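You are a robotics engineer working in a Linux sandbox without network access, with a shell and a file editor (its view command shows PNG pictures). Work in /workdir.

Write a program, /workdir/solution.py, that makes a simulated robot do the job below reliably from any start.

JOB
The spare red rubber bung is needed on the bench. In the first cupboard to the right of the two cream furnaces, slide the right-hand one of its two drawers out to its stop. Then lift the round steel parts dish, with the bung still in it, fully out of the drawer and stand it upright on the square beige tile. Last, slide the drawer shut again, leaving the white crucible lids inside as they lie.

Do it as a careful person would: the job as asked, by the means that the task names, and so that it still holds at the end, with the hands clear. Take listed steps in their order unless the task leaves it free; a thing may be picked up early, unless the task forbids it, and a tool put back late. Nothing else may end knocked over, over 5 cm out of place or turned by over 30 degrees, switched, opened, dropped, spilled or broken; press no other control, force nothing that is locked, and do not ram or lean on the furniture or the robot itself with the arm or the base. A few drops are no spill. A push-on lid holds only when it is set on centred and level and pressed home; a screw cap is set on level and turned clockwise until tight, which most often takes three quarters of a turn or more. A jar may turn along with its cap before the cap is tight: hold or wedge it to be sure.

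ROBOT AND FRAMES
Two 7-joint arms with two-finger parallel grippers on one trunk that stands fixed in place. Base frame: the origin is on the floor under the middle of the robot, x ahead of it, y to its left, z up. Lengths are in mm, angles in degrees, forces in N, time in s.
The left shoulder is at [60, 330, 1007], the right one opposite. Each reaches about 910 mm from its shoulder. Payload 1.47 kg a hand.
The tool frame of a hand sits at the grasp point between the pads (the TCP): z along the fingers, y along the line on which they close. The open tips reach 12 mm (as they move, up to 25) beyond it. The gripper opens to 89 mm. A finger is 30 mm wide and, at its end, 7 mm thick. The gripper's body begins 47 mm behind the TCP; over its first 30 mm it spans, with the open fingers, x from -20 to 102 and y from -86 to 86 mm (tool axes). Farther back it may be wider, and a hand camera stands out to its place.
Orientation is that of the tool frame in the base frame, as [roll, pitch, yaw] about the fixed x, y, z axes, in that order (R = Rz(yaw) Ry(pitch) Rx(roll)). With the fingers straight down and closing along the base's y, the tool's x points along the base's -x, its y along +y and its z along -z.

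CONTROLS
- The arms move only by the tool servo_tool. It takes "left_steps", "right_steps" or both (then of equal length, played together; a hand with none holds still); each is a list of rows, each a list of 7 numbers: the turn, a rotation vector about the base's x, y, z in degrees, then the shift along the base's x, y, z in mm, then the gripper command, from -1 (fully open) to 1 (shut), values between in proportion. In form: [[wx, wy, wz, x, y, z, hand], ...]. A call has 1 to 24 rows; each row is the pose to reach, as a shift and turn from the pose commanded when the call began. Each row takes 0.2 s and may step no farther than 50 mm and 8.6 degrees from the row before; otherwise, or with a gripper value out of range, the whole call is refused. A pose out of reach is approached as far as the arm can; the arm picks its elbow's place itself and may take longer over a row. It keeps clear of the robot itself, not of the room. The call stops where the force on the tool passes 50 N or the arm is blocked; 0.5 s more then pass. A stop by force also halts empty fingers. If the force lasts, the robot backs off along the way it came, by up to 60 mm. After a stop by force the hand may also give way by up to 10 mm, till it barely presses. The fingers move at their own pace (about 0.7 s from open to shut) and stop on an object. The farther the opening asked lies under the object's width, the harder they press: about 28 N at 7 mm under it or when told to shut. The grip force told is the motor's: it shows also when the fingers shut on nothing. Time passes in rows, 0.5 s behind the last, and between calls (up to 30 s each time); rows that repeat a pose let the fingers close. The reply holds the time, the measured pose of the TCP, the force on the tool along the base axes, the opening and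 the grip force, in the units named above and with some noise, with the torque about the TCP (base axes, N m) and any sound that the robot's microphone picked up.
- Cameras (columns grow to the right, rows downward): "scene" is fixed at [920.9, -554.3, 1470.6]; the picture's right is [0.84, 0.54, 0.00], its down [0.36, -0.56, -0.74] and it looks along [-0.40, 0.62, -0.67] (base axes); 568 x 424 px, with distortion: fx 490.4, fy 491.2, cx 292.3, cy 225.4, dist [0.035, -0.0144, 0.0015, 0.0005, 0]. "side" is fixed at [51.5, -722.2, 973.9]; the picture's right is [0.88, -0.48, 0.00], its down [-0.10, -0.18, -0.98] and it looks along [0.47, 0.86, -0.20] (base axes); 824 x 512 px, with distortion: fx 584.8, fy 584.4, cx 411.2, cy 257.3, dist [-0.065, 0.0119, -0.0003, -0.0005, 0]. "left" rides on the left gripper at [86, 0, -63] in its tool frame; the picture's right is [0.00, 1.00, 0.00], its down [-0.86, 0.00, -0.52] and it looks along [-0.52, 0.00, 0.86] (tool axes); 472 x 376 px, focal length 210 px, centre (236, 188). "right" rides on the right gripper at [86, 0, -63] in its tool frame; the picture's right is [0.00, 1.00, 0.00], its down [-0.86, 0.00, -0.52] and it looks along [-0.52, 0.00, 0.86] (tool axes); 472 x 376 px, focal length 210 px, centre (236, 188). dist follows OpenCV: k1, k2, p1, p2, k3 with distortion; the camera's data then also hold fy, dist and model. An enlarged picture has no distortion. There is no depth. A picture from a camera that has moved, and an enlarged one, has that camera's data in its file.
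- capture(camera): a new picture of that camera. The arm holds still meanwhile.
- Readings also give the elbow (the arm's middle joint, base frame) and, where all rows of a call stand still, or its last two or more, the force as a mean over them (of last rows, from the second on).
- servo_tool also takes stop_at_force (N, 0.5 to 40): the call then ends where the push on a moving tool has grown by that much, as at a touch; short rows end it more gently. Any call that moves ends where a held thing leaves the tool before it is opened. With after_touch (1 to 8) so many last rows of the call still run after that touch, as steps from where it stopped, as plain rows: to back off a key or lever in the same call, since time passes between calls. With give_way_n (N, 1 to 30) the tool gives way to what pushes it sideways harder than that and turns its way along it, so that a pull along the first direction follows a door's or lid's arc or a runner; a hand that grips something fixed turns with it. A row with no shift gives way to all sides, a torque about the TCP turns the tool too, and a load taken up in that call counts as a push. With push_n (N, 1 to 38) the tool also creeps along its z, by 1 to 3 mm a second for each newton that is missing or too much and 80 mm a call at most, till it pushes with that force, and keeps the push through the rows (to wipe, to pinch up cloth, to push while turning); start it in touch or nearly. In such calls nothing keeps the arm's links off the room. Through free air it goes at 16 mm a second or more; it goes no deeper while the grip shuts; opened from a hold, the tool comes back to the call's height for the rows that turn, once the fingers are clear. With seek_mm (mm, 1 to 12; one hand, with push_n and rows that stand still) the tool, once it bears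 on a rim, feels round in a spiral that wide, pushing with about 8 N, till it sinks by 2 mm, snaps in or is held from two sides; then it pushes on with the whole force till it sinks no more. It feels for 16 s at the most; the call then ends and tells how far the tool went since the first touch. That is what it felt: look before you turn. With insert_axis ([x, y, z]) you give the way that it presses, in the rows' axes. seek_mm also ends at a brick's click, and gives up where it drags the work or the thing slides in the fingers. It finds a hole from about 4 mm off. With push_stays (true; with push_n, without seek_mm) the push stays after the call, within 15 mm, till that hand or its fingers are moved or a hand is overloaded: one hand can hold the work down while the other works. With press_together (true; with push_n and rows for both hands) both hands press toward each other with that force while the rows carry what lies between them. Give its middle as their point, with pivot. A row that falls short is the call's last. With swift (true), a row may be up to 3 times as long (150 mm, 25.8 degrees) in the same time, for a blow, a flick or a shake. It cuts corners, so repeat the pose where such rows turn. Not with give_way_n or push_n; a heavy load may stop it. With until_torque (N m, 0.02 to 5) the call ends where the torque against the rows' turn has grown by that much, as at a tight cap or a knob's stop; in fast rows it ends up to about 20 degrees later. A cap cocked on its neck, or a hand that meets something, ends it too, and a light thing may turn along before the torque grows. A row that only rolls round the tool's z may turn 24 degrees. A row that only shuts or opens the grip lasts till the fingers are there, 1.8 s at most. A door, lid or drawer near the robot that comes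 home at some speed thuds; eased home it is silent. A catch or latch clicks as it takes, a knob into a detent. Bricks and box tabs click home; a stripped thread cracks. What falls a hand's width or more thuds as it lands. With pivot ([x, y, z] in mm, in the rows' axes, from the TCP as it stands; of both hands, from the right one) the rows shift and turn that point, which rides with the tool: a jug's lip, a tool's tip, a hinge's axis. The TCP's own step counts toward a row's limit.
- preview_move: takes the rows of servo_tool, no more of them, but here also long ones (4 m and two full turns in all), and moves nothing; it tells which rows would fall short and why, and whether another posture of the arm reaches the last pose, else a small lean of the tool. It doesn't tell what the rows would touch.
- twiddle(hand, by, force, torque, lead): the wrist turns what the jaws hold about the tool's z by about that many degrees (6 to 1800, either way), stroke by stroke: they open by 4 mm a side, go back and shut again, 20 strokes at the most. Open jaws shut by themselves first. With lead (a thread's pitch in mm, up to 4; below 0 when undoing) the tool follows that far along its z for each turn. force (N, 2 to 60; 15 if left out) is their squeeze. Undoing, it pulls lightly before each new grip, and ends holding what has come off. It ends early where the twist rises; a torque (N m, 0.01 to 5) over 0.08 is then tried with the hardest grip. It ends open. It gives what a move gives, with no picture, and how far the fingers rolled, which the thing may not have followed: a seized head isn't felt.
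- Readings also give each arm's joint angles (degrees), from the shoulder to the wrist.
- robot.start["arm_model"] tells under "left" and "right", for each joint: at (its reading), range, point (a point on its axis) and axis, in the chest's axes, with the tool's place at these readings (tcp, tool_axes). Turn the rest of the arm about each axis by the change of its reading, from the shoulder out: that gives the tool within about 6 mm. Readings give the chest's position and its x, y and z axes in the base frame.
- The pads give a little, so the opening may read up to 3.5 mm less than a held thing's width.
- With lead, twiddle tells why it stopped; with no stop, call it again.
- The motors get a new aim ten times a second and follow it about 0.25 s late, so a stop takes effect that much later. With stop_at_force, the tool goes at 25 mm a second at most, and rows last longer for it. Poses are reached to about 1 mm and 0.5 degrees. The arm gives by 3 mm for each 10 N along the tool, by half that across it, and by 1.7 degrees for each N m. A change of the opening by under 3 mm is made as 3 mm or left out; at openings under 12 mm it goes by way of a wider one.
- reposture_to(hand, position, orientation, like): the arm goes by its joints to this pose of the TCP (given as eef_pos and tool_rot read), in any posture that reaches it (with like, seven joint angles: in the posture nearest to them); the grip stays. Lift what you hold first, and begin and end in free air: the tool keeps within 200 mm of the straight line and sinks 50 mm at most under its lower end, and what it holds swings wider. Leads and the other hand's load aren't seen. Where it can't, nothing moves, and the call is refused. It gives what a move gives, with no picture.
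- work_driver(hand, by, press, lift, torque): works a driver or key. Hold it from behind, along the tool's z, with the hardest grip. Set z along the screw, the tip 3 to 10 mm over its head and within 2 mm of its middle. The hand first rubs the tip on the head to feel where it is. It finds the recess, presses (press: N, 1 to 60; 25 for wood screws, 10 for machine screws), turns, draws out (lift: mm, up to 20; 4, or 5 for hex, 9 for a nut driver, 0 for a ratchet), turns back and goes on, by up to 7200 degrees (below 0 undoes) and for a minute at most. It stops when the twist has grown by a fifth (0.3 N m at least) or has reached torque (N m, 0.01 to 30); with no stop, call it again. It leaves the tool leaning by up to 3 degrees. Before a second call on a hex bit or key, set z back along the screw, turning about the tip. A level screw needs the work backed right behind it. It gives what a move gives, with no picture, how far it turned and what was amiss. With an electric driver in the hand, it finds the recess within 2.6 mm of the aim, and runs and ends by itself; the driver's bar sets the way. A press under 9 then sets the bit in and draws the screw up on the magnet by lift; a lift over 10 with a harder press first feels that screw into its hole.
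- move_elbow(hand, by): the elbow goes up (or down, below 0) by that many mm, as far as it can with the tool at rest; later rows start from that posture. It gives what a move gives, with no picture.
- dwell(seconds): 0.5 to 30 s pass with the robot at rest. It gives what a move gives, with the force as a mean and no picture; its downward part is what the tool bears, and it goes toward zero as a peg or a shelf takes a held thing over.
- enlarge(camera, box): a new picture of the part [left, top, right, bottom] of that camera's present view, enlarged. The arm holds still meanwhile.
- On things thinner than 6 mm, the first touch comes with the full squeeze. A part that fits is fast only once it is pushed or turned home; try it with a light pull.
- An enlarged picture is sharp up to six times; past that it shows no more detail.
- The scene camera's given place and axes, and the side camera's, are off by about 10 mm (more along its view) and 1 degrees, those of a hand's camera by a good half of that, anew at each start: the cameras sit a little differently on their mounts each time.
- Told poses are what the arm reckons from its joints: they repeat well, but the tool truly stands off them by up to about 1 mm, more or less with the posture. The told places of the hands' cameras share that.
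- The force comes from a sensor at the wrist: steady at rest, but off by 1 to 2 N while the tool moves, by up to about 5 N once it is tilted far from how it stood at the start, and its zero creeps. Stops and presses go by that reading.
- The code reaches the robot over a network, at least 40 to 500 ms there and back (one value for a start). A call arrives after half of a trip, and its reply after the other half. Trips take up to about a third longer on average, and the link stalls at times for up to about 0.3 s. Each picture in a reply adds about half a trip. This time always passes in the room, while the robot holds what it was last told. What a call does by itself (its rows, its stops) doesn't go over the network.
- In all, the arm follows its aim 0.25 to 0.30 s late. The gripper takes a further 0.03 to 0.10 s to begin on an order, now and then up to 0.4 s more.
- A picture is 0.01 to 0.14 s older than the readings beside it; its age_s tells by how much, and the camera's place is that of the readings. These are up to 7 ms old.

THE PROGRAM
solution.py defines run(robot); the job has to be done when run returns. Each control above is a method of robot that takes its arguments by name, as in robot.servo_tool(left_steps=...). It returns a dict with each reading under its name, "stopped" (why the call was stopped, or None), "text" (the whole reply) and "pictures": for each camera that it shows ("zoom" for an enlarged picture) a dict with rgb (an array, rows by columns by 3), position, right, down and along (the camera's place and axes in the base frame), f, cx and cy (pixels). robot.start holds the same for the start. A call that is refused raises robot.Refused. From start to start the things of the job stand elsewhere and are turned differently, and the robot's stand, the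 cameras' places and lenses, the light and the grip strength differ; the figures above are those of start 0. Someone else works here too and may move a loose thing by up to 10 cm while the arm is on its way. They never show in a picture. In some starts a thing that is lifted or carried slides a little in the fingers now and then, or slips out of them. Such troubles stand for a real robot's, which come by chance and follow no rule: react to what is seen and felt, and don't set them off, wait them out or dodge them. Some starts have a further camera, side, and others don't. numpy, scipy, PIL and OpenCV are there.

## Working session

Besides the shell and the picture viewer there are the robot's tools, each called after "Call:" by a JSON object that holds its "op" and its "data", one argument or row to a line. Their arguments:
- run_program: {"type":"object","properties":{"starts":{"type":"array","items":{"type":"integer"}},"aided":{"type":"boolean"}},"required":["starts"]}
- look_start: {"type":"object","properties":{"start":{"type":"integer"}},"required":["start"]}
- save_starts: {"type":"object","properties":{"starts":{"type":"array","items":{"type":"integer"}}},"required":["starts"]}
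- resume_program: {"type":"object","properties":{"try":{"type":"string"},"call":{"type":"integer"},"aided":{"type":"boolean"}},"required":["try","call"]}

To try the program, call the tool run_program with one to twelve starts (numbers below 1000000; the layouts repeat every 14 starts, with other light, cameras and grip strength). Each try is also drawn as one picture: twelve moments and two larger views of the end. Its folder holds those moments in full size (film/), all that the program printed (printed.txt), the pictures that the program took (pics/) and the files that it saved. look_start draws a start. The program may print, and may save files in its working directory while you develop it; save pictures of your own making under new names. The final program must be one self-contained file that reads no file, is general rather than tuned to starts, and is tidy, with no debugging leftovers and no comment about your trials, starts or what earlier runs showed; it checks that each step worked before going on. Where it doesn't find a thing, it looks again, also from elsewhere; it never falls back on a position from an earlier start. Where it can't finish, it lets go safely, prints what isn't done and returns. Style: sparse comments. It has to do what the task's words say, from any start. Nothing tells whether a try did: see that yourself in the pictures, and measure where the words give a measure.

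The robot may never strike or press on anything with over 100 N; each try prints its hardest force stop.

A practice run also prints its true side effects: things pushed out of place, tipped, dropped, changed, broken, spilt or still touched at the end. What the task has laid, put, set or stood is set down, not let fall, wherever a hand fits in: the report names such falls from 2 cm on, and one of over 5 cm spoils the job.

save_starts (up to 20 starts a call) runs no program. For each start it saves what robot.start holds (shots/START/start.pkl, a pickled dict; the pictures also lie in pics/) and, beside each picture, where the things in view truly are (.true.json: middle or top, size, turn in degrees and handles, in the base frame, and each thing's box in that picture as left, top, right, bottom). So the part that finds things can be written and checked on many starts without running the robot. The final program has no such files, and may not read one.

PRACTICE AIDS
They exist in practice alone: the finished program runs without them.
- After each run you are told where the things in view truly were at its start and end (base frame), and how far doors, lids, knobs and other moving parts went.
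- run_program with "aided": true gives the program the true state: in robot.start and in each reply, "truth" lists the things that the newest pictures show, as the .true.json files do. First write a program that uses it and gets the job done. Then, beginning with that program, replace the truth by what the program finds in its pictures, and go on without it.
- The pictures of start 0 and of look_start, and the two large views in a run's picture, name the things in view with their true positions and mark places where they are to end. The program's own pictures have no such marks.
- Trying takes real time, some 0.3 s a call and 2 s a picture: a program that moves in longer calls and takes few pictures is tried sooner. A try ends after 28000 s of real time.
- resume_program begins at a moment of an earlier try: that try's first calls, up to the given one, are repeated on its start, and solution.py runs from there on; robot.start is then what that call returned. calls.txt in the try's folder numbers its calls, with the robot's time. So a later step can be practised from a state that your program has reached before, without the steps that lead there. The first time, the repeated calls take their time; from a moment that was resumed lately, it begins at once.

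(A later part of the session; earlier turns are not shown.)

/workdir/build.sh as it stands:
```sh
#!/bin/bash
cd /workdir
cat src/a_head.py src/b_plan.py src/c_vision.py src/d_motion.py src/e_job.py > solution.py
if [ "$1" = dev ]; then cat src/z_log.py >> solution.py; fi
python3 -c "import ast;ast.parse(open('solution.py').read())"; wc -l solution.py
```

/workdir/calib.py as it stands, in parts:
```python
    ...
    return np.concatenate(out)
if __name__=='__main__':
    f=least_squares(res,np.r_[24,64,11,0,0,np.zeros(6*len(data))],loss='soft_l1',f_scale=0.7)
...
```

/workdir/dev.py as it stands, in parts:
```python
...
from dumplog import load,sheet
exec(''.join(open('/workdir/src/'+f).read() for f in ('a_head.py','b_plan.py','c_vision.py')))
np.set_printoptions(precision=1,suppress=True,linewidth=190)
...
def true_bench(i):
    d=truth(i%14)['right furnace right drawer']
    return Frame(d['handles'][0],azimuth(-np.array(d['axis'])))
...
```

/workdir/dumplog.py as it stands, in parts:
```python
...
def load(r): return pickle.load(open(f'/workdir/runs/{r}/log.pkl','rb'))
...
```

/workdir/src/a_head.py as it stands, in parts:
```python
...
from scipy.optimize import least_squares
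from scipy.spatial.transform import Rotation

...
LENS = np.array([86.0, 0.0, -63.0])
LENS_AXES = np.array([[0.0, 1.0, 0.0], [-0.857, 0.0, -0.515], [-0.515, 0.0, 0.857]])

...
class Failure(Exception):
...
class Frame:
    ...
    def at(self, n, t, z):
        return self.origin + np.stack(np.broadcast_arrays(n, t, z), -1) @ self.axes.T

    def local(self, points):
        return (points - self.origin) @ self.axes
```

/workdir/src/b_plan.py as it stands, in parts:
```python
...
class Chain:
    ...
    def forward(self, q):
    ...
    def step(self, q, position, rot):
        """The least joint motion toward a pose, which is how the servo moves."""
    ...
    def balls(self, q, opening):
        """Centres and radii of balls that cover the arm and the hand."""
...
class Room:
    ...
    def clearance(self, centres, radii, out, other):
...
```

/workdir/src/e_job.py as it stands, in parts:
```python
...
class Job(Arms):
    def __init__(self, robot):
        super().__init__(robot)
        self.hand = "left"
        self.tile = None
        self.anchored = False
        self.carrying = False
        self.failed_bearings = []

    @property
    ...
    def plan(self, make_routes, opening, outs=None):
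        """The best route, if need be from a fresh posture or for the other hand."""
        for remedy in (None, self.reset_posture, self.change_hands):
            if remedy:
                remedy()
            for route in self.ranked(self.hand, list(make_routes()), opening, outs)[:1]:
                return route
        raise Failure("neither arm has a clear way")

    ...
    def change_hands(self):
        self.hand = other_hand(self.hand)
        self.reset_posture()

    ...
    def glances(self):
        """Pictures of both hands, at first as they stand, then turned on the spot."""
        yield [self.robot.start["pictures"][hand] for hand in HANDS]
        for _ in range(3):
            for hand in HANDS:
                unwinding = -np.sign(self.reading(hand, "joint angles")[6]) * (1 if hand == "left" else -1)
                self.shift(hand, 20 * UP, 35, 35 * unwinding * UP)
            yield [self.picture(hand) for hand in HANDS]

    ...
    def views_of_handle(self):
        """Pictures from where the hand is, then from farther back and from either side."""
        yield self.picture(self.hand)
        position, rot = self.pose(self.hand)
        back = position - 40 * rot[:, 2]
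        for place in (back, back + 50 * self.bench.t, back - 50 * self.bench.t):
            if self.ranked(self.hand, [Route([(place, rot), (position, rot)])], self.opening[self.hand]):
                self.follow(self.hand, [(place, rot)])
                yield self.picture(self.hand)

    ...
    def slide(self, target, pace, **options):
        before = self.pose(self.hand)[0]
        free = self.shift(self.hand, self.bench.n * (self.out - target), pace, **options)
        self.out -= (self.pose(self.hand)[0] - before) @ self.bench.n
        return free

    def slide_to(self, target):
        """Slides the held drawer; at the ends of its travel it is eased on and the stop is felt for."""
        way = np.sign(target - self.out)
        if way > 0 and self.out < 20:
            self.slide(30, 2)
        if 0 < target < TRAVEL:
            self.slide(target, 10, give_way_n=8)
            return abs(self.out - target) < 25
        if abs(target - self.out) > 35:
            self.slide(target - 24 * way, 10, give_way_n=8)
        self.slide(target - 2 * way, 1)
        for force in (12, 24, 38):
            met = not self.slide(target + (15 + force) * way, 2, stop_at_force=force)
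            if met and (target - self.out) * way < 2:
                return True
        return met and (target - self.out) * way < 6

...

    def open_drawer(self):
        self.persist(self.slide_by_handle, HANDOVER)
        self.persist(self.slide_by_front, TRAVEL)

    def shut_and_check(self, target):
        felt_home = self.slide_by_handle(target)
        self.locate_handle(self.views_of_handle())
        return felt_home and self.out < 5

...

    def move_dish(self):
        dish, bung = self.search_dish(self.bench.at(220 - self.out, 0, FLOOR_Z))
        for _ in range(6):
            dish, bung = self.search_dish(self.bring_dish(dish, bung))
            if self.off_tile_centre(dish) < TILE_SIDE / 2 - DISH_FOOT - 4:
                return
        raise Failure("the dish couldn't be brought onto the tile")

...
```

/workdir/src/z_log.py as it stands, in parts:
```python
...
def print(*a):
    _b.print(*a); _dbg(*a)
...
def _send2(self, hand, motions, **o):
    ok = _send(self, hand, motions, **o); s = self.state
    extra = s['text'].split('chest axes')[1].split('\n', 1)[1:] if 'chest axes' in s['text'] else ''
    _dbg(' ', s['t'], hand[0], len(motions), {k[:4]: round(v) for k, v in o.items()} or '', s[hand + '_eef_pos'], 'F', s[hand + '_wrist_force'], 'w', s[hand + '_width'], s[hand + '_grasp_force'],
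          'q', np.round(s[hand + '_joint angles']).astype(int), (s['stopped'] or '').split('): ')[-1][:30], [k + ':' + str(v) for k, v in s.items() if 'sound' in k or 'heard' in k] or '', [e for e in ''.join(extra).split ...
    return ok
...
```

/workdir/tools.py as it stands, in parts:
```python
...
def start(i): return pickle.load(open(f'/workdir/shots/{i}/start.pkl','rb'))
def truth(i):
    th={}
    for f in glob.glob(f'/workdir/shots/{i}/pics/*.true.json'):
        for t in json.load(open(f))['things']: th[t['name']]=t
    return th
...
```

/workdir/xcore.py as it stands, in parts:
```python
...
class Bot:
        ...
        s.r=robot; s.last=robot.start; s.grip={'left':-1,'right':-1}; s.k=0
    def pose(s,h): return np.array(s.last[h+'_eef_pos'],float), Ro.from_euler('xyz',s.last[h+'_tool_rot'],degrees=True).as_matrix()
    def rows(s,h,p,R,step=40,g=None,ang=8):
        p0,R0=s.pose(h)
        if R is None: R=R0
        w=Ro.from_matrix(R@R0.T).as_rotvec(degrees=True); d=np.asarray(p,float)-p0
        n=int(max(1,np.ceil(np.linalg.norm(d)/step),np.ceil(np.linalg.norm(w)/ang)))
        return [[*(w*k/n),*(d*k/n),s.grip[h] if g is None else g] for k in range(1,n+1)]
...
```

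Call:
{"op": "run_program", "data": {
  "starts": [99,102,113,115,124,118,127,130]
}}

```text
start 99: the program ran to its end; ended at 158 s after 71 calls; force stops 0; side effects: none; picture: runs/010_start99/film.png
truly, at the start (base frame, mm): right furnace right drawer middle [785.0, 169.0, 576.0], slid to 0.0 (shut 0.0, open 360.0); cooling tile middle [937.0, 295.0, 794.0], turned 14.0 degrees
truly, at the end (base frame, mm): right furnace right drawer middle [785.0, 169.0, 576.0], slid to 0.0 (shut 0.0, open 360.0); steel weighing dish middle [938.0, 296.0, 817.0], turned 139.0 degrees; cooling tile middle [937.0, 295.0, 794.0], turned 14.0 degrees; right furnace cupboard right door middle [675.0, 68.0, 298.0], turned to 0.0 degrees (shut 0.0, open 105.0)
truly, parts that move: right furnace right drawer slides from 0 (shut) to 360 (open) mm: 0 at the start, 0 to 360 on the way, 0 at the end; right furnace cupboard right door turns from 0 (shut) to 105 (open) degrees: 0 at the start, 0 to 0 on the way, 0 at the end; right furnace left drawer slides from 0 (shut) to 360 (open) mm: 0 at the start, 0 to 0 on the way, 0 at the end
The dish stands on the tile with the bung in it, and the drawer is shut.

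start 102: the program ran to its end; ended at 156 s after 73 calls; force stops 0; side effects: none; picture: runs/010_start102/film.png
truly, at the start (base frame, mm): right furnace right drawer middle [785.0, 169.0, 576.0], slid to 0.0 (shut 0.0, open 360.0); cooling tile middle [919.0, 337.0, 794.0], turned 40.0 degrees; right furnace latch middle [236.0, 545.0, 1066.0], turned to -0.0 degrees (shut 0.0, open 120.0); spare thermocouple middle [616.0, 622.0, 792.0], turned 35.0 degrees
truly, at the end (base frame, mm): right furnace right drawer middle [785.0, 169.0, 576.0], slid to 0.0 (shut 0.0, open 360.0); steel weighing dish middle [913.0, 342.0, 817.0], turned 122.0 degrees; cooling tile middle [919.0, 337.0, 794.0], turned 40.0 degrees; right furnace cupboard right door middle [675.0, 68.0, 298.0], turned to 0.0 degrees (shut 0.0, open 105.0)
truly, parts that move: right furnace right drawer slides from 0 (shut) to 360 (open) mm: 0 at the start, 0 to 360 on the way, 0 at the end; right furnace latch turns from 0 (shut) to 120 (open) degrees: -0 at the start, -0 to -0 on the way, -0 at the end; right furnace cupboard right door turns from 0 (shut) to 105 (open) degrees: 0 at the start, 0 to 0 on the way, 0 at the end; right furnace left drawer slides from 0 (shut) to 360 (open) mm: 0 at the start, 0 to 0 on the way, 0 at the end
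The dish stands on the tile with the bung in it, and the drawer is shut.

start 113: the program ran to its end; ended at 146 s after 68 calls; force stops 0; side effects: none; picture: runs/010_start113/film.png
truly, at the start (base frame, mm): right furnace right drawer middle [785.0, 169.0, 576.0], slid to 0.0 (shut 0.0, open 360.0); cooling tile middle [937.0, 295.0, 794.0], turned 14.0 degrees
truly, at the end (base frame, mm): right furnace right drawer middle [785.0, 169.0, 576.0], slid to 0.0 (shut 0.0, open 360.0); steel weighing dish middle [936.0, 292.0, 817.0], turned 126.0 degrees; cooling tile middle [937.0, 295.0, 794.0], turned 14.0 degrees; right furnace cupboard right door middle [675.0, 68.0, 298.0], turned to 0.0 degrees (shut 0.0, open 105.0)
truly, parts that move: right furnace right drawer slides from 0 (shut) to 360 (open) mm: 0 at the start, 0 to 360 on the way, 0 at the end; right furnace latch turns from 0 (shut) to 120 (open) degrees: -0 at the start, -0 to -0 on the way, -0 at the end; right furnace cupboard right door turns from 0 (shut) to 105 (open) degrees: 0 at the start, 0 to 0 on the way, 0 at the end; right furnace left drawer slides from 0 (shut) to 360 (open) mm: 0 at the start, 0 to 0 on the way, 0 at the end
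The dish stands on the tile with the bung in it, and the drawer is shut.

start 115: the program ran to its end; ended at 164 s after 72 calls; force stops 0; side effects: none; picture: runs/010_start115/film.png
truly, at the start (base frame, mm): right furnace right drawer middle [609.0, 629.0, 576.0], slid to 0.0 (shut 0.0, open 360.0); cooling tile middle [614.0, 768.0, 794.0], turned -111.0 degrees
truly, at the end (base frame, mm): right furnace right drawer middle [609.0, 629.0, 576.0], slid to -0.0 (shut 0.0, open 360.0); steel weighing dish middle [615.0, 764.0, 817.0], turned -96.0 degrees; cooling tile middle [614.0, 768.0, 794.0], turned -111.0 degrees; right furnace cupboard right door middle [499.0, 528.0, 298.0], turned to 0.0 degrees (shut 0.0, open 105.0); rubber bung middle [616.0, 765.0, 817.0], turned -97.0 degrees
truly, parts that move: right furnace right drawer slides from 0 (shut) to 360 (open) mm: 0 at the start, 0 to 360 on the way, -0 at the end; right furnace cupboard right door turns from 0 (shut) to 105 (open) degrees: 0 at the start, 0 to 0 on the way, 0 at the end; right furnace left drawer slides from 0 (shut) to 360 (open) mm: 0 at the start, 0 to 0 on the way, 0 at the end
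The dish stands on the tile with the bung in it, and the drawer is shut.

start 124: the program ran to its end; ended at 139 s after 69 calls; force stops 0; side effects: none; picture: runs/010_start124/film.png
truly, at the start (base frame, mm): right furnace right drawer middle [775.0, 64.0, 576.0], slid to 0.0 (shut 0.0, open 360.0); cooling tile middle [739.0, 183.0, 794.0], turned -67.0 degrees; right furnace latch middle [652.0, 719.0, 1066.0], turned to -0.0 degrees (shut 0.0, open 120.0)
truly, at the end (base frame, mm): right furnace right drawer middle [775.0, 64.0, 576.0], slid to 0.0 (shut 0.0, open 360.0); steel weighing dish middle [741.0, 187.0, 817.0], turned 68.0 degrees; cooling tile middle [739.0, 183.0, 794.0], turned -67.0 degrees; rubber bung middle [741.0, 186.0, 817.0], turned 68.0 degrees; right furnace cupboard right door middle [626.0, 71.0, 298.0], turned to 0.0 degrees (shut 0.0, open 105.0)
truly, parts that move: right furnace right drawer slides from 0 (shut) to 360 (open) mm: 0 at the start, 0 to 360 on the way, 0 at the end; right furnace latch turns from 0 (shut) to 120 (open) degrees: -0 at the start, -0 to -0 on the way, -0 at the end; right furnace cupboard right door turns from 0 (shut) to 105 (open) degrees: 0 at the start, 0 to 0 on the way, 0 at the end; right furnace left drawer slides from 0 (shut) to 360 (open) mm: 0 at the start, 0 to 0 on the way, 0 at the end
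The dish stands on the tile with the bung in it, and the drawer is shut.

start 118: the program ran to its end; ended at 163 s after 71 calls; force stops 0; side effects: none; picture: runs/010_start118/film.png
truly, at the start (base frame, mm): right furnace right drawer middle [629.0, -609.0, 576.0], slid to 0.0 (shut 0.0, open 360.0); cooling tile middle [684.0, -544.0, 794.0], turned -63.0 degrees
truly, at the end (base frame, mm): right furnace right drawer middle [629.0, -609.0, 576.0], slid to -0.0 (shut 0.0, open 360.0); steel weighing dish middle [683.0, -548.0, 817.0], turned -162.0 degrees; cooling tile middle [684.0, -544.0, 794.0], turned -63.0 degrees; rubber bung middle [685.0, -548.0, 817.0], turned -167.0 degrees; right furnace cupboard right door middle [528.0, -498.0, 298.0], turned to 0.0 degrees (shut 0.0, open 105.0); right furnace left drawer middle [908.0, -329.0, 576.0], slid to 0.0 (shut 0.0, open 360.0)
truly, parts that move: right furnace right drawer slides from 0 (shut) to 360 (open) mm: 0 at the start, 0 to 360 on the way, -0 at the end; right furnace cupboard right door turns from 0 (shut) to 105 (open) degrees: 0 at the start, 0 to 0 on the way, 0 at the end; right furnace left drawer slides from 0 (shut) to 360 (open) mm: 0 at the start, 0 to 0 on the way, 0 at the end
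The dish stands on the tile with the bung in it, and the drawer is shut.

start 127: the program ran to its end; ended at 149 s after 72 calls; force stops 0; side effects: none; picture: runs/010_start127/film.png
truly, at the start (base frame, mm): right furnace right drawer middle [785.0, 169.0, 576.0], slid to 0.0 (shut 0.0, open 360.0); cooling tile middle [937.0, 295.0, 794.0], turned 14.0 degrees; right furnace latch middle [236.0, 545.0, 1066.0], turned to -0.0 degrees (shut 0.0, open 120.0); spare thermocouple middle [616.0, 622.0, 792.0], turned 35.0 degrees; right furnace left drawer middle [506.0, 449.0, 576.0], slid to 0.0 (shut 0.0, open 360.0)
truly, at the end (base frame, mm): right furnace right drawer middle [785.0, 169.0, 576.0], slid to -0.0 (shut 0.0, open 360.0); steel weighing dish middle [935.0, 295.0, 817.0], turned 135.0 degrees; cooling tile middle [937.0, 295.0, 794.0], turned 14.0 degrees; right furnace cupboard right door middle [675.0, 68.0, 298.0], turned to 0.0 degrees (shut 0.0, open 105.0)
truly, parts that move: right furnace right drawer slides from 0 (shut) to 360 (open) mm: 0 at the start, 0 to 360 on the way, -0 at the end; right furnace latch turns from 0 (shut) to 120 (open) degrees: -0 at the start, -0 to -0 on the way, -0 at the end; right furnace left drawer slides from 0 (shut) to 360 (open) mm: 0 at the start, 0 to 0 on the way, 0 at the end; right furnace cupboard right door turns from 0 (shut) to 105 (open) degrees: 0 at the start, 0 to 0 on the way, 0 at the end
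The dish stands on the tile with the bung in it, and the drawer is shut.

start 130: the program ran to its end; ended at 161 s after 70 calls; force stops 0; side effects: none; picture: runs/010_start130/film.png
truly, at the start (base frame, mm): right furnace right drawer middle [785.0, 169.0, 576.0], slid to 0.0 (shut 0.0, open 360.0); cooling tile middle [919.0, 337.0, 794.0], turned 40.0 degrees; right furnace latch middle [236.0, 545.0, 1066.0], turned to -0.0 degrees (shut 0.0, open 120.0)
truly, at the end (base frame, mm): right furnace right drawer middle [785.0, 169.0, 576.0], slid to -0.0 (shut 0.0, open 360.0); steel weighing dish middle [918.0, 339.0, 817.0], turned 130.0 degrees; cooling tile middle [919.0, 337.0, 794.0], turned 40.0 degrees; right furnace cupboard right door middle [675.0, 68.0, 298.0], turned to 0.0 degrees (shut 0.0, open 105.0)
truly, parts that move: right furnace right drawer slides from 0 (shut) to 360 (open) mm: 0 at the start, 0 to 360 on the way, -0 at the end; right furnace latch turns from 0 (shut) to 120 (open) degrees: -0 at the start, -0 to -0 on the way, -0 at the end; right furnace cupboard right door turns from 0 (shut) to 105 (open) degrees: 0 at the start, 0 to 0 on the way, 0 at the end; right furnace left drawer slides from 0 (shut) to 360 (open) mm: 0 at the start, 0 to 0 on the way, 0 at the end
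The dish stands on the tile with the bung in it, and the drawer is shut.
```

```bash
cd /workdir && grep -c thud runs/010_*/debug.txt; for s in 99 102 113 115 124 118 127 130; do echo == $s; grep -E "stop': (12|24|38)|thud|None|stop': 6.*changed" runs/010_start$s/debug.txt | cut -c1-170;  grep PLAN runs/010_start$s/debug.txt | awk '{printf "%s:%s/%s g%s m%s | ", substr($3,1,6),$6,$4,$8,$10} END {print ""}'; done
```

```text
runs/010_start102/debug.txt:0
runs/010_start113/debug.txt:0
runs/010_start115/debug.txt:0
runs/010_start118/debug.txt:0
runs/010_start124/debug.txt:0
runs/010_start127/debug.txt:0
runs/010_start130/debug.txt:0
runs/010_start99/debug.txt:0
== 99
  62.8 l 15 {'stop': 12} [426.4, -190.1, 678.2] F [0.4, 0.2, -0.1] w 16.1 26.1 q [57 56 -2 82  2 42  9] the force on the tool changed   
  148.0 l 16 {'stop': 12} [647.1, 30.9, 601.6] F [0.5, 0.7, 0.4] w 21.6 25.9 q [ 63  83 -38  70 -10  38  18] the force on the tool changed   
  150.6 l 22 {'stop': 24} [647.2, 30.9, 601.6] F [-0.6, 0.7, 0.0] w 21.6 25.6 q [ 63  83 -38  70 -10  37  18] the force on the tool changed   
  154.5 l 24 {'stop': 38} [651.8, 31.5, 597.7] F [0.7, 0.1, 0.4] w 21.1 25.7 q [ 62  83 -37  69 -10  37  18] the force on the tool changed   
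view_f:24/72 g46 m34 | view_f:44/72 g46 m66 | park:80/126 g74 m29 | plan:36/120 g31 m30 | plan:19/180 g48 m45 | view_f:111/216 g103 m53 | dish_r:47/324 g47 m43 | plan:61/329 g35 m26 | aim_at:4/8 g48 m26 | view_f:23/216 g118 m30 | plan:66/180 g48 m36 | plan:35/120 g31 m34 | 
== 102
  62.1 l 15 {'stop': 12} [424.8, -188.0, 678.0] F [0.1, -0.8, 0.1] w 16.0 27.9 q [57 56 -3 82  2 42  9] the force on the tool changed   
  145.2 l 15 {'stop': 12} [648.9, 29.6, 601.7] F [0.3, -1.4, 2.4] w 21.5 28.1 q [ 56  80 -28  68 -27  41  26] the force on the tool changed   
  148.1 l 21 {'stop': 24} [649.0, 29.7, 601.6] F [1.2, -1.3, 1.7] w 21.5 28.0 q [ 56  79 -27  68 -27  41  26] the force on the tool changed   
  151.5 l 24 {'stop': 38} [649.2, 29.8, 601.1] F [1.7, -2.9, 0.4] w 21.5 28.2 q [ 55  79 -27  69 -27  40  26] the force on the tool changed   
view_f:36/72 g70 m34 | view_f:45/72 g74 m67 | park:80/126 g73 m39 | plan:36/120 g31 m31 | plan:19/180 g48 m45 | view_f:111/216 g104 m54 | dish_r:44/324 g47 m42 | plan:170/308 g47 m39 | aim_at:3/8 g60 m19 | aim_at:3/8 g60 m15 | view_f:25/216 g87 m17 | plan:60/180 g48 m53 | plan:43/120 g31 m38 | 
== 113
  59.5 l 15 {'stop': 12} [427.6, -191.2, 678.4] F [-0.3, 0.9, 0.8] w 16.0 25.8 q [55 57  0 80 -1 43 10] the force on the tool changed   
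  142.6 l 15 {'stop': 12} [647.4, 32.0, 600.5] F [-0.2, -0.5, 1.2] w 21.7 26.2 q [ 52  78 -22  68 -36  43  30] the force on the tool changed   
view_f:18/72 g91 m34 | view_f:38/72 g53 m63 | park:59/126 g51 m29 | plan:36/120 g31 m30 | plan:19/180 g48 m44 | view_f:109/216 g102 m53 | dish_r:44/324 g47 m43 | plan:52/308 g35 m28 | aim_at:4/8 g48 m28 | view_f:22/216 g75 m32 | plan:61/180 g48 m44 | plan:44/120 g31 m39 | 
== 115
  63.7 l 15 {'stop': 12} [336.7, 182.5, 677.9] F [0.5, 1.2, 0.0] w 16.0 27.5 q [ 42  21  -6 156  36   3 -44] the force on the tool changed   
  153.8 l 15 {'stop': 12} [472.3, 490.2, 600.5] F [-0.1, 0.4, 0.4] w 21.4 28.2 q [  6  58  -5 112 -74  56  44] the force on the tool changed   
  156.2 l 21 {'stop': 24} [472.4, 490.2, 600.4] F [0.0, -0.3, -0.3] w 21.4 28.0 q [  6  58  -5 112 -74  55  44] the force on the tool changed   
  160.0 l 24 {'stop': 38} [477.6, 494.5, 593.8] F [-0.2, -0.2, -0.5] w 21.4 27.6 q [  5  59  -5 111 -73  54  42] the force on the tool changed   
view_f:14/72 g87 m30 | view_f:57/72 g85 m28 | park:78/126 g197 m47 | plan:19/120 g29 m18 | plan:8/180 g48 m21 | view_f:129/216 g101 m25 | dish_r:47/324 g31 m28 | plan:144/266 g31 m28 | aim_at:8/8 g60 m43 | view_f:59/216 g131 m44 | plan:12/180 g48 m20 | plan:33/120 g23 m42 | 
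== 124
  57.9 l 15 {'stop': 12} [266.8, 5.3, 677.3] F [-0.2, -2.6, 0.2] w 16.0 26.0 q [ 52  26   4 145 -10   9 -25] the force on the tool changed   
  135.9 l 14 {'stop': 12} [579.2, 63.6, 600.9] F [-0.8, 0.8, 0.8] w 21.6 26.3 q [ 57  64 -22  98 -76  27  39] the force on the tool changed   
view_f:46/72 g145 m25 | view_f:46/72 g163 m38 | park:69/126 g150 m34 | plan:29/120 g29 m30 | plan:76/180 g45 m35 | view_f:129/216 g56 m34 | dish_r:34/324 g38 m50 | plan:173/238 g38 m50 | aim_at:7/7 g60 m51 | view_f:72/216 g130 m49 | plan:64/180 g40 m34 | plan:53/120 g29 m40 | 
== 118
  67.2 r 15 {'stop': 12} [353.4, -165.4, 678.6] F [0.3, -0.4, 0.0] w 16.0 27.8 q [  7  23  13 151 -43   8  17] the force on the tool changed   
  158.6 r 15 {'stop': 12} [492.5, -470.0, 599.7] F [-2.1, -0.8, 0.3] w 21.8 28.4 q [  8  59  -4 109 -71  56  42] the force on the tool changed   
view_f:32/72 g139 m44 | view_f:14/72 g80 m23 | park:64/126 g56 m34 | plan:13/120 g23 m44 | plan:15/180 g48 m25 | view_f:114/216 g103 m25 | dish_r:27/324 g28 m22 | plan:119/189 g42 m16 | aim_at:7/7 g60 m65 | view_f:93/216 g132 m33 | plan:11/180 g48 m25 | plan:37/120 g23 m40 | 
== 127
  57.4 l 15 {'stop': 12} [427.6, -191.8, 678.5] F [-1.6, 2.8, 0.9] w 16.1 27.8 q [59 57 -5 80  6 43  7] the force on the tool changed   
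  145.7 l 14 {'stop': 12} [648.1, 30.0, 600.6] F [0.6, -2.2, -0.7] w 21.6 28.0 q [ 62  83 -36  69 -13  39  20] the force on the tool changed   
view_f:24/72 g4 m42 | view_f:24/72 g36 m64 | park:80/126 g95 m28 | plan:43/120 g31 m36 | plan:59/180 g48 m44 | view_f:106/216 g102 m53 | dish_r:44/324 g47 m42 | plan:92/308 g35 m32 | aim_at:4/8 g48 m27 | view_f:24/216 g100 m31 | plan:67/180 g48 m56 | plan:37/120 g31 m34 | 
== 130
  66.5 l 15 {'stop': 12} [425.7, -190.0, 678.6] F [0.0, -0.2, 0.4] w 15.8 24.4 q [ 49  57   8  81 -10  44  16] the force on the tool changed   
  156.3 l 14 {'stop': 12} [646.6, 31.8, 600.5] F [-2.3, -0.4, 0.4] w 21.4 24.7 q [ 53  78 -23  69 -34  42  30] the force on the tool changed   
view_f:24/72 g56 m32 | view_f:30/72 g58 m61 | park:80/126 g63 m34 | plan:36/120 g31 m37 | plan:54/180 g48 m45 | view_f:111/216 g102 m53 | dish_r:47/324 g47 m43 | plan:95/315 g35 m29 | aim_at:6/8 g48 m39 | view_f:24/216 g87 m43 | plan:61/180 g48 m59 | plan:44/120 g31 m39 | 
```

View /workdir/runs/010_start113/film.png

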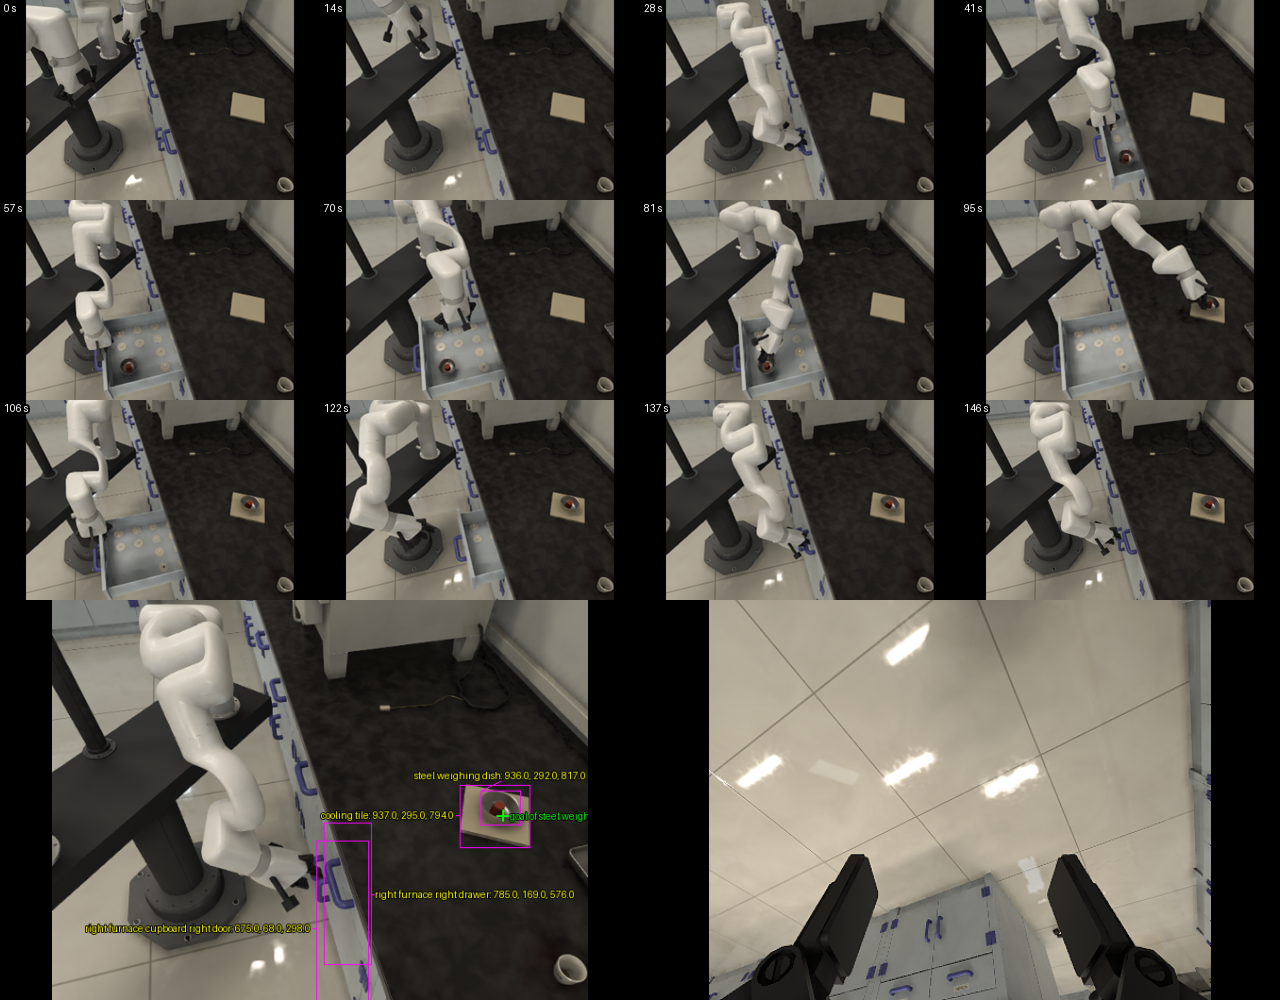

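```bash
cd /workdir && python3 - <<'E'
p='src/e_job.py'; s=open(p).read()
old=s[s.index("        for force in (12, 24, 38):"):s.index("    def open_drawer(self):")]
new='''        met = not self.slide(target + (15 + self.shove) * way, 2, stop_at_force=self.shove)
        return met and (target - self.out) * way < 8

    def persist(self, action, target):
        for self.shove in (12, 22, 36):
            if action(target):
                return
        raise Failure("the drawer couldn't be slid")

'''
s=s.replace(old,new)
s=s.replace("        self.carrying = False\n        self.failed_bearings","        self.carrying = False\n        self.shove = 0\n        self.failed_bearings")
s=s.replace("return felt_home and self.out < 5","return felt_home and self.out < 4")
open(p,'w').write(s)
E
./build.sh dev; python3 - <<'E'
from dev import *
import glob,os,re
seen={}
for r in sorted(glob.glob('runs/00[89]_*')+glob.glob('runs/010_*')):
    r=os.path.basename(r); n=int(r.split('start')[1]); txt=open(f'runs/{r}/debug.txt').read()
    m=re.search(r'SEE fit_rim \[(.*?)\]',txt); dish=np.array(m.group(1).split(),float)
    b=true_bench(n); T=truth(n%14); tile=np.array([v for k,v in T.items() if 'tile' in k][0]['centre'])
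    st=load(r)['start']
    seen.setdefault(n%14,[]).append((n,b,b.local(dish)+[360,0,0],b.local(tile),st))
for k in sorted(seen):
    n,b,d,t,st=seen[k][0]
    print(k,'handle',b.origin[:2],'%.0f'%b.facing,'robot in bench',b.local(np.zeros(3))[:2],'tile',t[:2],'dish',[x[2][:2].round().tolist() for x in seen[k]], 'L',np.array(st['left_eef_pos']),'R',np.array(st['right_eef_pos']))
E
```

```text
1076 solution.py
0 handle [649.  33.] 45 robot in bench [-482.2  435.6] tile [383.3 155.6] dish [[110.0, -90.0], [113.0, -86.0]] L [474.4 238.5 994.4] R [ 425.6 -182.  1050.8]
1 handle [649.  33.] 45 robot in bench [-482.2  435.6] tile [388.9 -18.4] dish [[140.0, -64.0], [143.0, -65.0], [145.0, -68.0], [140.0, -64.0]] L [ 437.9  149.9 1018.2] R [ 417.3 -200.9 1049.4]
2 handle [649.  33.] 45 robot in bench [-482.2  435.6] tile [391.   84.1] dish [[178.0, -89.0]] L [ 410.7  213.4 1066.5] R [ 435.7 -156.9 1051. ]
3 handle [472. 492.] 45 robot in bench [-681.7  -14.1] tile [295.6  94.8] dish [[176.0, -88.0], [171.0, -90.0]] L [ 365.5  467.5 1086. ] R [ 462.1   25.  1029.2]
4 handle [649.  33.] 45 robot in bench [-482.2  435.6] tile [405.9  24. ] dish [[144.0, -70.0], [144.0, -70.0], [146.0, -65.0]] L [478.9 269.5 989.3] R [ 455.9 -210.   989.2]
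5 handle [632.  64.] -0 robot in bench [-632.  -64.] tile [111.  -8.] dish [[181.0, -92.0]] L [483.5 273.  982.1] R [ 441.6 -138.9 1028.8]
6 handle [ 493. -472.] -45 robot in bench [-682.4  -14.8] tile [186.7  84.9] dish [[114.0, -90.0], [112.0, -89.0], [114.0, -91.0]] L [ 462.4  -15.6 1054. ] R [ 374.8 -530.6 1086.2]
7 handle [649.  33.] 45 robot in bench [-482.2  435.6] tile [404.5  70.7] dish [[179.0, -87.0]] L [466.7 191.4 979.7] R [ 428.1 -175.9 1019.3]
8 handle [649.  33.] 45 robot in bench [-482.2  435.6] tile [338.7  19.1] dish [[181.0, -91.0]] L [ 427.3  178.  1029.4] R [ 431.9 -165.7 1048.1]
9 handle [649.  33.] 45 robot in bench [-482.2  435.6] tile [301.9 123.7] dish [[112.0, -88.0]] L [ 411.6  211.7 1075. ] R [ 437.3 -152.  1027.9]
10 handle [578. 103.] 45 robot in bench [-481.5  335.9] tile [332.3 158.4] dish [[147.0, -69.0]] L [455.  279.7 992.2] R [ 439.4 -144.3 1048.3]
11 handle [632.  14.] -0 robot in bench [-632.  -14.] tile [258. 134.] dish [[170.0, -88.0]] L [ 452.5  257.6 1062. ] R [ 415.9 -202.9 1060.4]
12 handle [582.  64.] -0 robot in bench [-582.  -64.] tile [157. 119.] dish [[116.0, -85.0], [114.0, -88.0]] L [ 543.2  293.6 1003. ] R [ 383.3  -79.3 1064.2]
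13 handle [682.  64.] -0 robot in bench [-682.  -64.] tile [227. 121.] dish [[171.0, -93.0]] L [475.8 241.4 989.5] R [ 432.6 -164.2 1054.6]
```

```bash
cd /workdir && nproc && cat tools.py | head -20 && cat > fake.py <<'E'
"""Offline stand-in: kinematics, a drawer and a dish; vision is replaced by truth with a field-of-view test."""
import sys, os, pickle, io, contextlib, traceback
os.environ['OMP_NUM_THREADS']=os.environ['OPENBLAS_NUM_THREADS']='1'
import numpy as np
from tools import start
SRC=''.join(open('/workdir/src/'+f).read() for f in ('a_head.py','b_plan.py','c_vision.py','d_motion.py','e_job.py'))
class Refused(Exception): pass
def simulate(case):
    G={}; exec(SRC,G); g=type('G',(),G); Rot=G['Rotation']
    Frame,turn,UP=G['Frame'],G['turn'],G['UP']
    facing,(rn,rt)=case['facing'],case['robot']
    bench=Frame(-(turn(UP,facing)@[rn,rt,0]),facing)
    W=dict(out=0.0,dish=None,rel=np.r_[case['dish'],537.],tile=bench.at(*case['tile'],0),hold=None,events=[],mingap=1e3,carried=0)
    room=G['Room'](bench,625)
    def dish(): return W['dish'] if W['dish'] is not None else bench.at(*(W['rel']-[W['out'],0,0]))
    def surface(p):
        if np.abs(Frame(W['tile'],20).local(p)[:2]).max()<75: return 800.
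        return 788. if bench.local(p)[0]>15 else 537.
    class Robot:
        def __init__(s):
            s.start=dict(start(case['start'])); s.ch={h:G['Chain'](s.start,h) for h in G['HANDS']}
            s.q={h:np.array(s.start[h+'_joint angles'],float)[None] for h in G['HANDS']}; s.w={h:88.8 for h in G['HANDS']}; s.calls=0
            s.start.update(s.reply()); s.start['pictures']={h:s.view(h) for h in G['HANDS']}
        def fk(s,h): p,r=s.ch[h].forward(s.q[h])[:2]; return p[0],r[0]
        def reply(s,stopped=None):
            d=dict(stopped=stopped)
            for h in G['HANDS']:
                p,r=s.fk(h); d.update({h+'_eef_pos':p,h+'_tool_rot':Rot.from_matrix(r).as_euler('xyz',degrees=True),h+'_width':s.w[h],h+'_joint angles':s.q[h][0],h+'_wrist_force':np.zeros(3)})
            return d
        def view(s,h):
            p,r=s.fk(h); a=G['LENS_AXES']@r.T
            return dict(position=p+r@G['LENS'],right=a[0],down=a[1],along=a[2],f=210,cx=236,cy=188)
        def capture(s,camera): return dict(s.reply(),pictures={camera:s.view(camera)})
        def go(s,h,p,r):
            c=s.ch[h]
            for _ in range(8): s.q[h]=np.clip(c.step(s.q[h],p,r),c.range[:,0],c.range[:,1])
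            o=G['other_hand'](h); oc,orr=s.ch[o].balls(s.q[o],89)
            gap=room.clearance(*c.balls(s.q[h],s.w[h]),W['out'],(oc[0],orr))[0]
            if gap<W['mingap']: W['mingap']=gap; W['where']=[f.function for f in __import__('inspect').stack(0)[4:8]]
        def move_elbow(s,hand,by):
            W['events'].append('elbow'); p,r=s.fk(hand); c=s.ch[hand]; z0=c.forward(s.q[hand])[2][0,3,2]
            for _ in range(60):
                best=s.q[hand]; zb=c.forward(best)[2][0,3,2]
                for d in (4,-4):
                    q=s.q[hand]+np.array([0,0,d,0,0,0,0.])
                    for _ in range(4): q=c.step(q,p,r)
                    z=c.forward(q)[2][0,3,2]
                    if z>zb+0.05 and (q>c.range[:,0]).all() and (q<c.range[:,1]).all(): best,zb=q,z
                if best is s.q[hand]: break
                s.q[hand]=best
            return s.reply()
        def servo_tool(s,left_steps=None,right_steps=None,stop_at_force=None,**o):
            s.calls+=1; h='left' if left_steps else 'right'; rows=np.array(left_steps or right_steps); p0,r0=s.fk(h)
            d=np.diff(np.vstack([np.zeros(6),rows[:,:6]]),axis=0)
            if len(rows)>24 or np.linalg.norm(d[:,:3],axis=1).max()>8.6 or np.linalg.norm(d[:,3:],axis=1).max()>50: W['events'].append('REFUSED'); raise Refused('rows')
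            for row in rows:
                pb,rb=s.fk(h); p=p0+row[3:6]; r=Rot.from_rotvec(row[:3],degrees=True).as_matrix()@r0; stop=False
                if W['hold']=='drawer':
                    want=W['out']-(p-pb)@bench.n; new=np.clip(want,0,360); p=p+bench.n*(want-new); stop=abs(want-new)>0.01
                if W['hold']=='dish':
                    foot=p+r@W['grip']; pen=surface(foot)-foot[2]
                    if pen>0 and pen<30: p=p+pen*UP; stop=row[5]<0
                s.go(h,p,r); pa,ra=s.fk(h)
                if W['hold']=='drawer': W['out']-=(pa-pb)@bench.n
                if W['hold']=='dish':
                    W['dish']=pa+ra@W['grip']; W['carried']+=np.linalg.norm(pa-pb)
                    if case.get('slip') and W['carried']>case['slip']:
                        case['slip']=None; W['hold']=None; s.w[h]=0.; W['dish'][2]=surface(W['dish']); W['events'].append('slip')
                    if case.get('move_tile') is not None and W['carried']>300:
                        W['tile']=W['tile']+np.r_[case.pop('move_tile'),0]; W['events'].append('tile moved')
                ask=(1-row[6])/2*89
                if ask>1:
                    if W['hold']=='dish' :W['dish'][2]=surface(W['dish'])
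                    s.w[h]=ask; W['hold']=None
                elif s.w[h]>0 and not W['hold']:
                    l=bench.local(pa)+[W['out'],0,0]; dd=pa-dish()
                    if abs(l[0])<10 and abs(l[1])<30 and abs(l[2]-598)<10: W['hold']='drawer'; s.w[h]=21.5
                    elif abs(l[0]-51)<15 and abs(l[2]-680)<15: W['hold']='drawer'; s.w[h]=16.
                    elif abs(np.hypot(*dd[:2])-39)<6 and 25<dd[2]<50: W['dish']=dish(); W['hold']='dish'; s.w[h]=7.; W['grip']=ra.T@-dd
                    else: s.w[h]=0.; W['events'].append('empty grip')
                if stop and stop_at_force: return s.reply('force')
            return s.reply()
    Robot.Refused=Refused
    def seen(v,pts,m=0):
        pts=np.atleast_2d(pts); uv=G['project'](v,pts)
        return bool((((pts-v['position'])@v['along']>10)&(uv[:,0]>m)&(uv[:,0]<472-m)&(uv[:,1]>m)&(uv[:,1]<330)).all())
    def find_handles(v,b):
        hs=[bench.at(-W['out'],0,598),bench.at(0,397,598),bench.at(0,-500,598)]
        return [x for x in hs if seen(v,[x+70*bench.t,x-70*bench.t]) and bench.local(v['position'])[0]<bench.local(x)[0]+40]
    def find_dish(v,surf):
        d=dish()
        if seen(v,[d+[a,b,34] for a,b in((42,0),(-42,0),(0,42),(0,-42))]) and np.linalg.norm(d-v['position'])<450:
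            if case.get('move_dish') is not None:
                W['dish']=d+bench.axes@np.r_[case.pop('move_dish'),0]; W['events'].append('dish moved')
            return d.copy(),d.copy()
    G.update(find_bench=lambda views:Frame(bench.n*(bench.origin@bench.n),facing),
        find_furnace=lambda v,b:(b.local(bench.at(0,625,0))[1] if seen(v,bench.at(350,625,900)) and bench.local(v['position'])[1]<580 else None),
        find_handles=find_handles,find_lens_shift=lambda v,w:(np.zeros(3),0.7),find_dish=find_dish,
        fit_rim=lambda v,near,reach:(dish().copy() if np.abs(dish()-near).max()<reach else None),
        find_tile=lambda v,b,near,reach:(Frame(W['tile'],20) if seen(v,G['level'](W['tile'],800),15) and G['apart'](near,W['tile'])<reach else None))
    Job=G['Job']
    for name in ('change_hands',):
        def wrap(f,name=name):
            def w(self,*a): W['events'].append(name); return f(self,*a)
            return w
        setattr(Job,name,wrap(getattr(Job,name)))
    robot=Robot(); buf=io.StringIO()
    first=min(room.clearance(*robot.ch[h].balls(robot.q[h],89),0,(np.full((1,3),9e3),np.zeros(1)))[0] for h in G['HANDS'])
    try:
        with contextlib.redirect_stdout(buf): G['run'](robot)
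    except Exception: buf.write('CRASH '+traceback.format_exc())
    off=np.abs(Frame(W['tile'],20).local(dish())[:2]).max()
    ok=off<41 and W['out']<2 and buf.getvalue().startswith('The dish')
    reach=min(G['apart'](W['tile'],robot.ch[h].shoulder) for h in G['HANDS'])
    return dict(ok=ok,off=round(off),msg='' if ok else buf.getvalue().strip()[-160:],events=W['events'],gap=round(W['mingap']),where=W['where'],first=round(first),reach=round(reach),calls=robot.calls)
STANDS=[(45,(-482,436),0),(45,(-682,-14),3),(0,(-632,-64),5),(-45,(-682,-14),6),(45,(-482,336),10),(0,(-632,-14),11),(0,(-582,-64),12),(0,(-682,-64),13)]
def make(seed,mode):
    r=np.random.default_rng(seed)
    while True:
        f,rob,st=STANDS[r.integers(len(STANDS))]
        if st==0: st=int(r.choice([0,1,2,4,7,8,9,14,15,16,18]))
        if mode!='known': rob=(rob[0]+50*int(r.integers(-1,2)),rob[1]+50*int(r.integers(-2,3)))
        c=dict(facing=f,robot=rob,start=st,tile=(int(r.uniform(105,410)),int(r.uniform(-30,170))),dish=(int(r.uniform(108,185)),int(r.uniform(-95,-60))))
        a=np.radians(f); R=np.array([[np.cos(a),-np.sin(a)],[np.sin(a),np.cos(a)]]); t=R@(np.array(c['tile'])-rob)
        if min(np.hypot(t[0]-60,t[1]-y) for y in(330,-330))<885: break
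    if mode=='trouble':
        c['robot']=STANDS[[s[2] for s in STANDS].index(st if st in(3,5,6,10,11,12,13) else 0)][1]
        k=r.integers(3); a=r.uniform(0,6.28)
        if k==0: c['slip']=float(r.choice([10,100,350,600,700]))
        if k==1: c['move_dish']=(r.uniform(0,30),r.uniform(20,90))
        if k==2 : c['move_tile']=(70*np.cos(a),70*np.sin(a))
    return c
def job(a):
    c=make(*a); d=dict(c); return a[0],d,simulate(c)
if __name__=='__main__':
    from multiprocessing import Pool
    mode,lo,hi=sys.argv[1],int(sys.argv[2]),int(sys.argv[3]); n=0
    with Pool(int(sys.argv[4]) if len(sys.argv)>4 else 3) as p:
        for seed,c,r in p.imap(job,[(s,mode) for s in range(lo,hi)]):
            n+=r['ok']
            if not r['ok'] or r['events'] or r['gap']<min(8,r['first']-3): print(seed,'OK ' if r['ok'] else 'BAD',*[(k if len(str(v))>14 else '')+str(np.round(v).astype(int).tolist()) for k,v in c.items()],{k:v for k,v in r.items() if k!='ok' and v!='' and (k!='where' or r['gap']<8)},flush=True)
    print(n,'of',hi-lo)
E
time python3 fake.py known 0 6
```

```text
2
import pickle, json, glob, numpy as np, cv2
from scipy.spatial.transform import Rotation as Ro
np.set_printoptions(precision=2,suppress=True,linewidth=160)
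def start(i): return pickle.load(open(f'/workdir/shots/{i}/start.pkl','rb'))
def truth(i):
    th={}
    for f in glob.glob(f'/workdir/shots/{i}/pics/*.true.json'):
        for t in json.load(open(f))['things']: th[t['name']]=t
    return th
def loadpic(path):
    p=json.load(open(path.replace('.png','.json')))
    for k in('position','right','down','along'): p[k]=np.array(p[k],float)
    p['rgb']=cv2.imread(path)[:,:,::-1].copy()
    return p
def proj(p,X):
    X=np.asarray(X,float); d=X-p['position']
    z=d@p['along']; x=d@p['right']/z; y=d@p['down']/z
    if 'dist' in p:
        k1,k2,p1,p2,k3=p['dist']; r2=x*x+y*y; g=1+k1*r2+k2*r2**2+k3*r2**3
        x,y=x*g+2*p1*x*y+p2*(r2+2*x*x), y*g+p1*(r2+2*y*y)+2*p2*x*y
6 of 6
real	0m14.973s
user	0m27.466s
sys	0m1.720s
```

```bash
cd /workdir && time python3 fake.py known 6 100 2
```

```text
94 of 94
real	3m25.807s
user	6m28.307s
sys	0m18.844s
```

```bash
cd /workdir && time python3 fake.py new 100 220 2
```

```text
100 BAD 0 [-532, -164] 12 [193, -21] [182, -74] {'off': 179, 'msg': 'Not done: opening the drawer, standing the dish on the tile, shutting the drawer (neither arm has a clear way).', 'events': ['elbow', 'change_hands', 'elbow'], 'gap': 19, 'first': 236, 'reach': 691, 'calls': 15}
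118 OK  -45 [-632, 36] 6 [189, 13] [148, -93] {'off': 0, 'events': ['elbow'], 'gap': 15, 'first': 195, 'reach': 570, 'calls': 58}
122 BAD 0 [-532, -164] 12 [220, 11] [171, -77] {'off': 226, 'msg': 'Not done: opening the drawer, standing the dish on the tile, shutting the drawer (neither arm has a clear way).', 'events': ['elbow', 'change_hands', 'elbow'], 'gap': 19, 'first': 236, 'reach': 709, 'calls': 15}
132 BAD 0 [-532, -64] 12 [391, 164] [130, -60] {'off': 472, 'msg': 'Not done: opening the drawer, standing the dish on the tile, shutting the drawer (neither arm has a clear way).', 'events': ['elbow', 'change_hands', 'elbow'], 'gap': 24, 'first': 236, 'reach': 869, 'calls': 14}
134 BAD 0 [-532, -64] 12 [270, 126] [131, -67] {'off': 347, 'msg': 'Not done: opening the drawer, standing the dish on the tile, shutting the drawer (neither arm has a clear way).', 'events': ['elbow', 'change_hands', 'elbow'], 'gap': 24, 'first': 236, 'reach': 755, 'calls': 14}
145 OK  45 [-482, 236] 10 [370, 11] [175, -71] {'off': 0, 'events': [], 'gap': -89, 'where': ['slide', 'slide_to', 'grip_and_slide', 'slide_by_handle'], 'first': 98, 'reach': 711, 'calls': 55}
170 BAD 0 [-532, -14] 12 [367, 162] [122, -60] {'off': 457, 'msg': 'Not done: opening the drawer, standing the dish on the tile, shutting the drawer (neither arm has a clear way).', 'events': ['elbow', 'change_hands', 'elbow'], 'gap': 24, 'first': 236, 'reach': 853, 'calls': 14}
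171 BAD 0 [-532, -114] 12 [240, 148] [154, -86] {'off': 311, 'msg': 'Not done: opening the drawer, standing the dish on the tile, shutting the drawer (neither arm has a clear way).', 'events': ['elbow', 'change_hands', 'elbow'], 'gap': 24, 'first': 236, 'reach': 715, 'calls': 14}
174 BAD 0 [-532, 36] 12 [378, 139] [160, -94] {'off': 435, 'msg': 'Not done: opening the drawer, standing the dish on the tile, shutting the drawer (neither arm has a clear way).', 'events': ['elbow', 'change_hands', 'elbow'], 'gap': 24, 'first': 222, 'reach': 880, 'calls': 14}
178 OK  45 [-432, 236] 10 [105, 122] [129, -74] {'off': 0, 'events': [], 'gap': -84, 'where': ['grip_and_slide', 'slide_by_handle', 'shut_and_check', 'persist'], 'first': 65, 'reach': 401, 'calls': 58}
195 BAD 45 [-532, 536] 8 [282, 97] [136, -94] {'off': 387, 'msg': 'Not done: standing the dish on the tile, shutting the drawer (neither arm has a clear way).', 'events': ['elbow', 'change_hands', 'elbow'], 'gap': 32, 'first': 82, 'reach': 828, 'calls': 27}
196 OK  0 [-582, -114] 5 [326, 155] [116, -94] {'off': 0, 'events': ['elbow', 'change_hands', 'elbow'], 'gap': 32, 'first': 205, 'reach': 850, 'calls': 56}
199 OK  -45 [-632, 86] 6 [128, -3] [150, -60] {'off': 0, 'events': ['elbow'], 'gap': 15, 'first': 195, 'reach': 495, 'calls': 57}
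215 BAD 0 [-532, -114] 12 [408, 140] [148, -92] {'off': 474, 'msg': 'Not done: opening the drawer, standing the dish on the tile, shutting the drawer (neither arm has a clear way).', 'events': ['elbow', 'change_hands', 'elbow'], 'gap': 24, 'first': 236, 'reach': 883, 'calls': 14}
111 of 120
real	3m39.920s
user	6m59.835s
sys	0m16.736s
```

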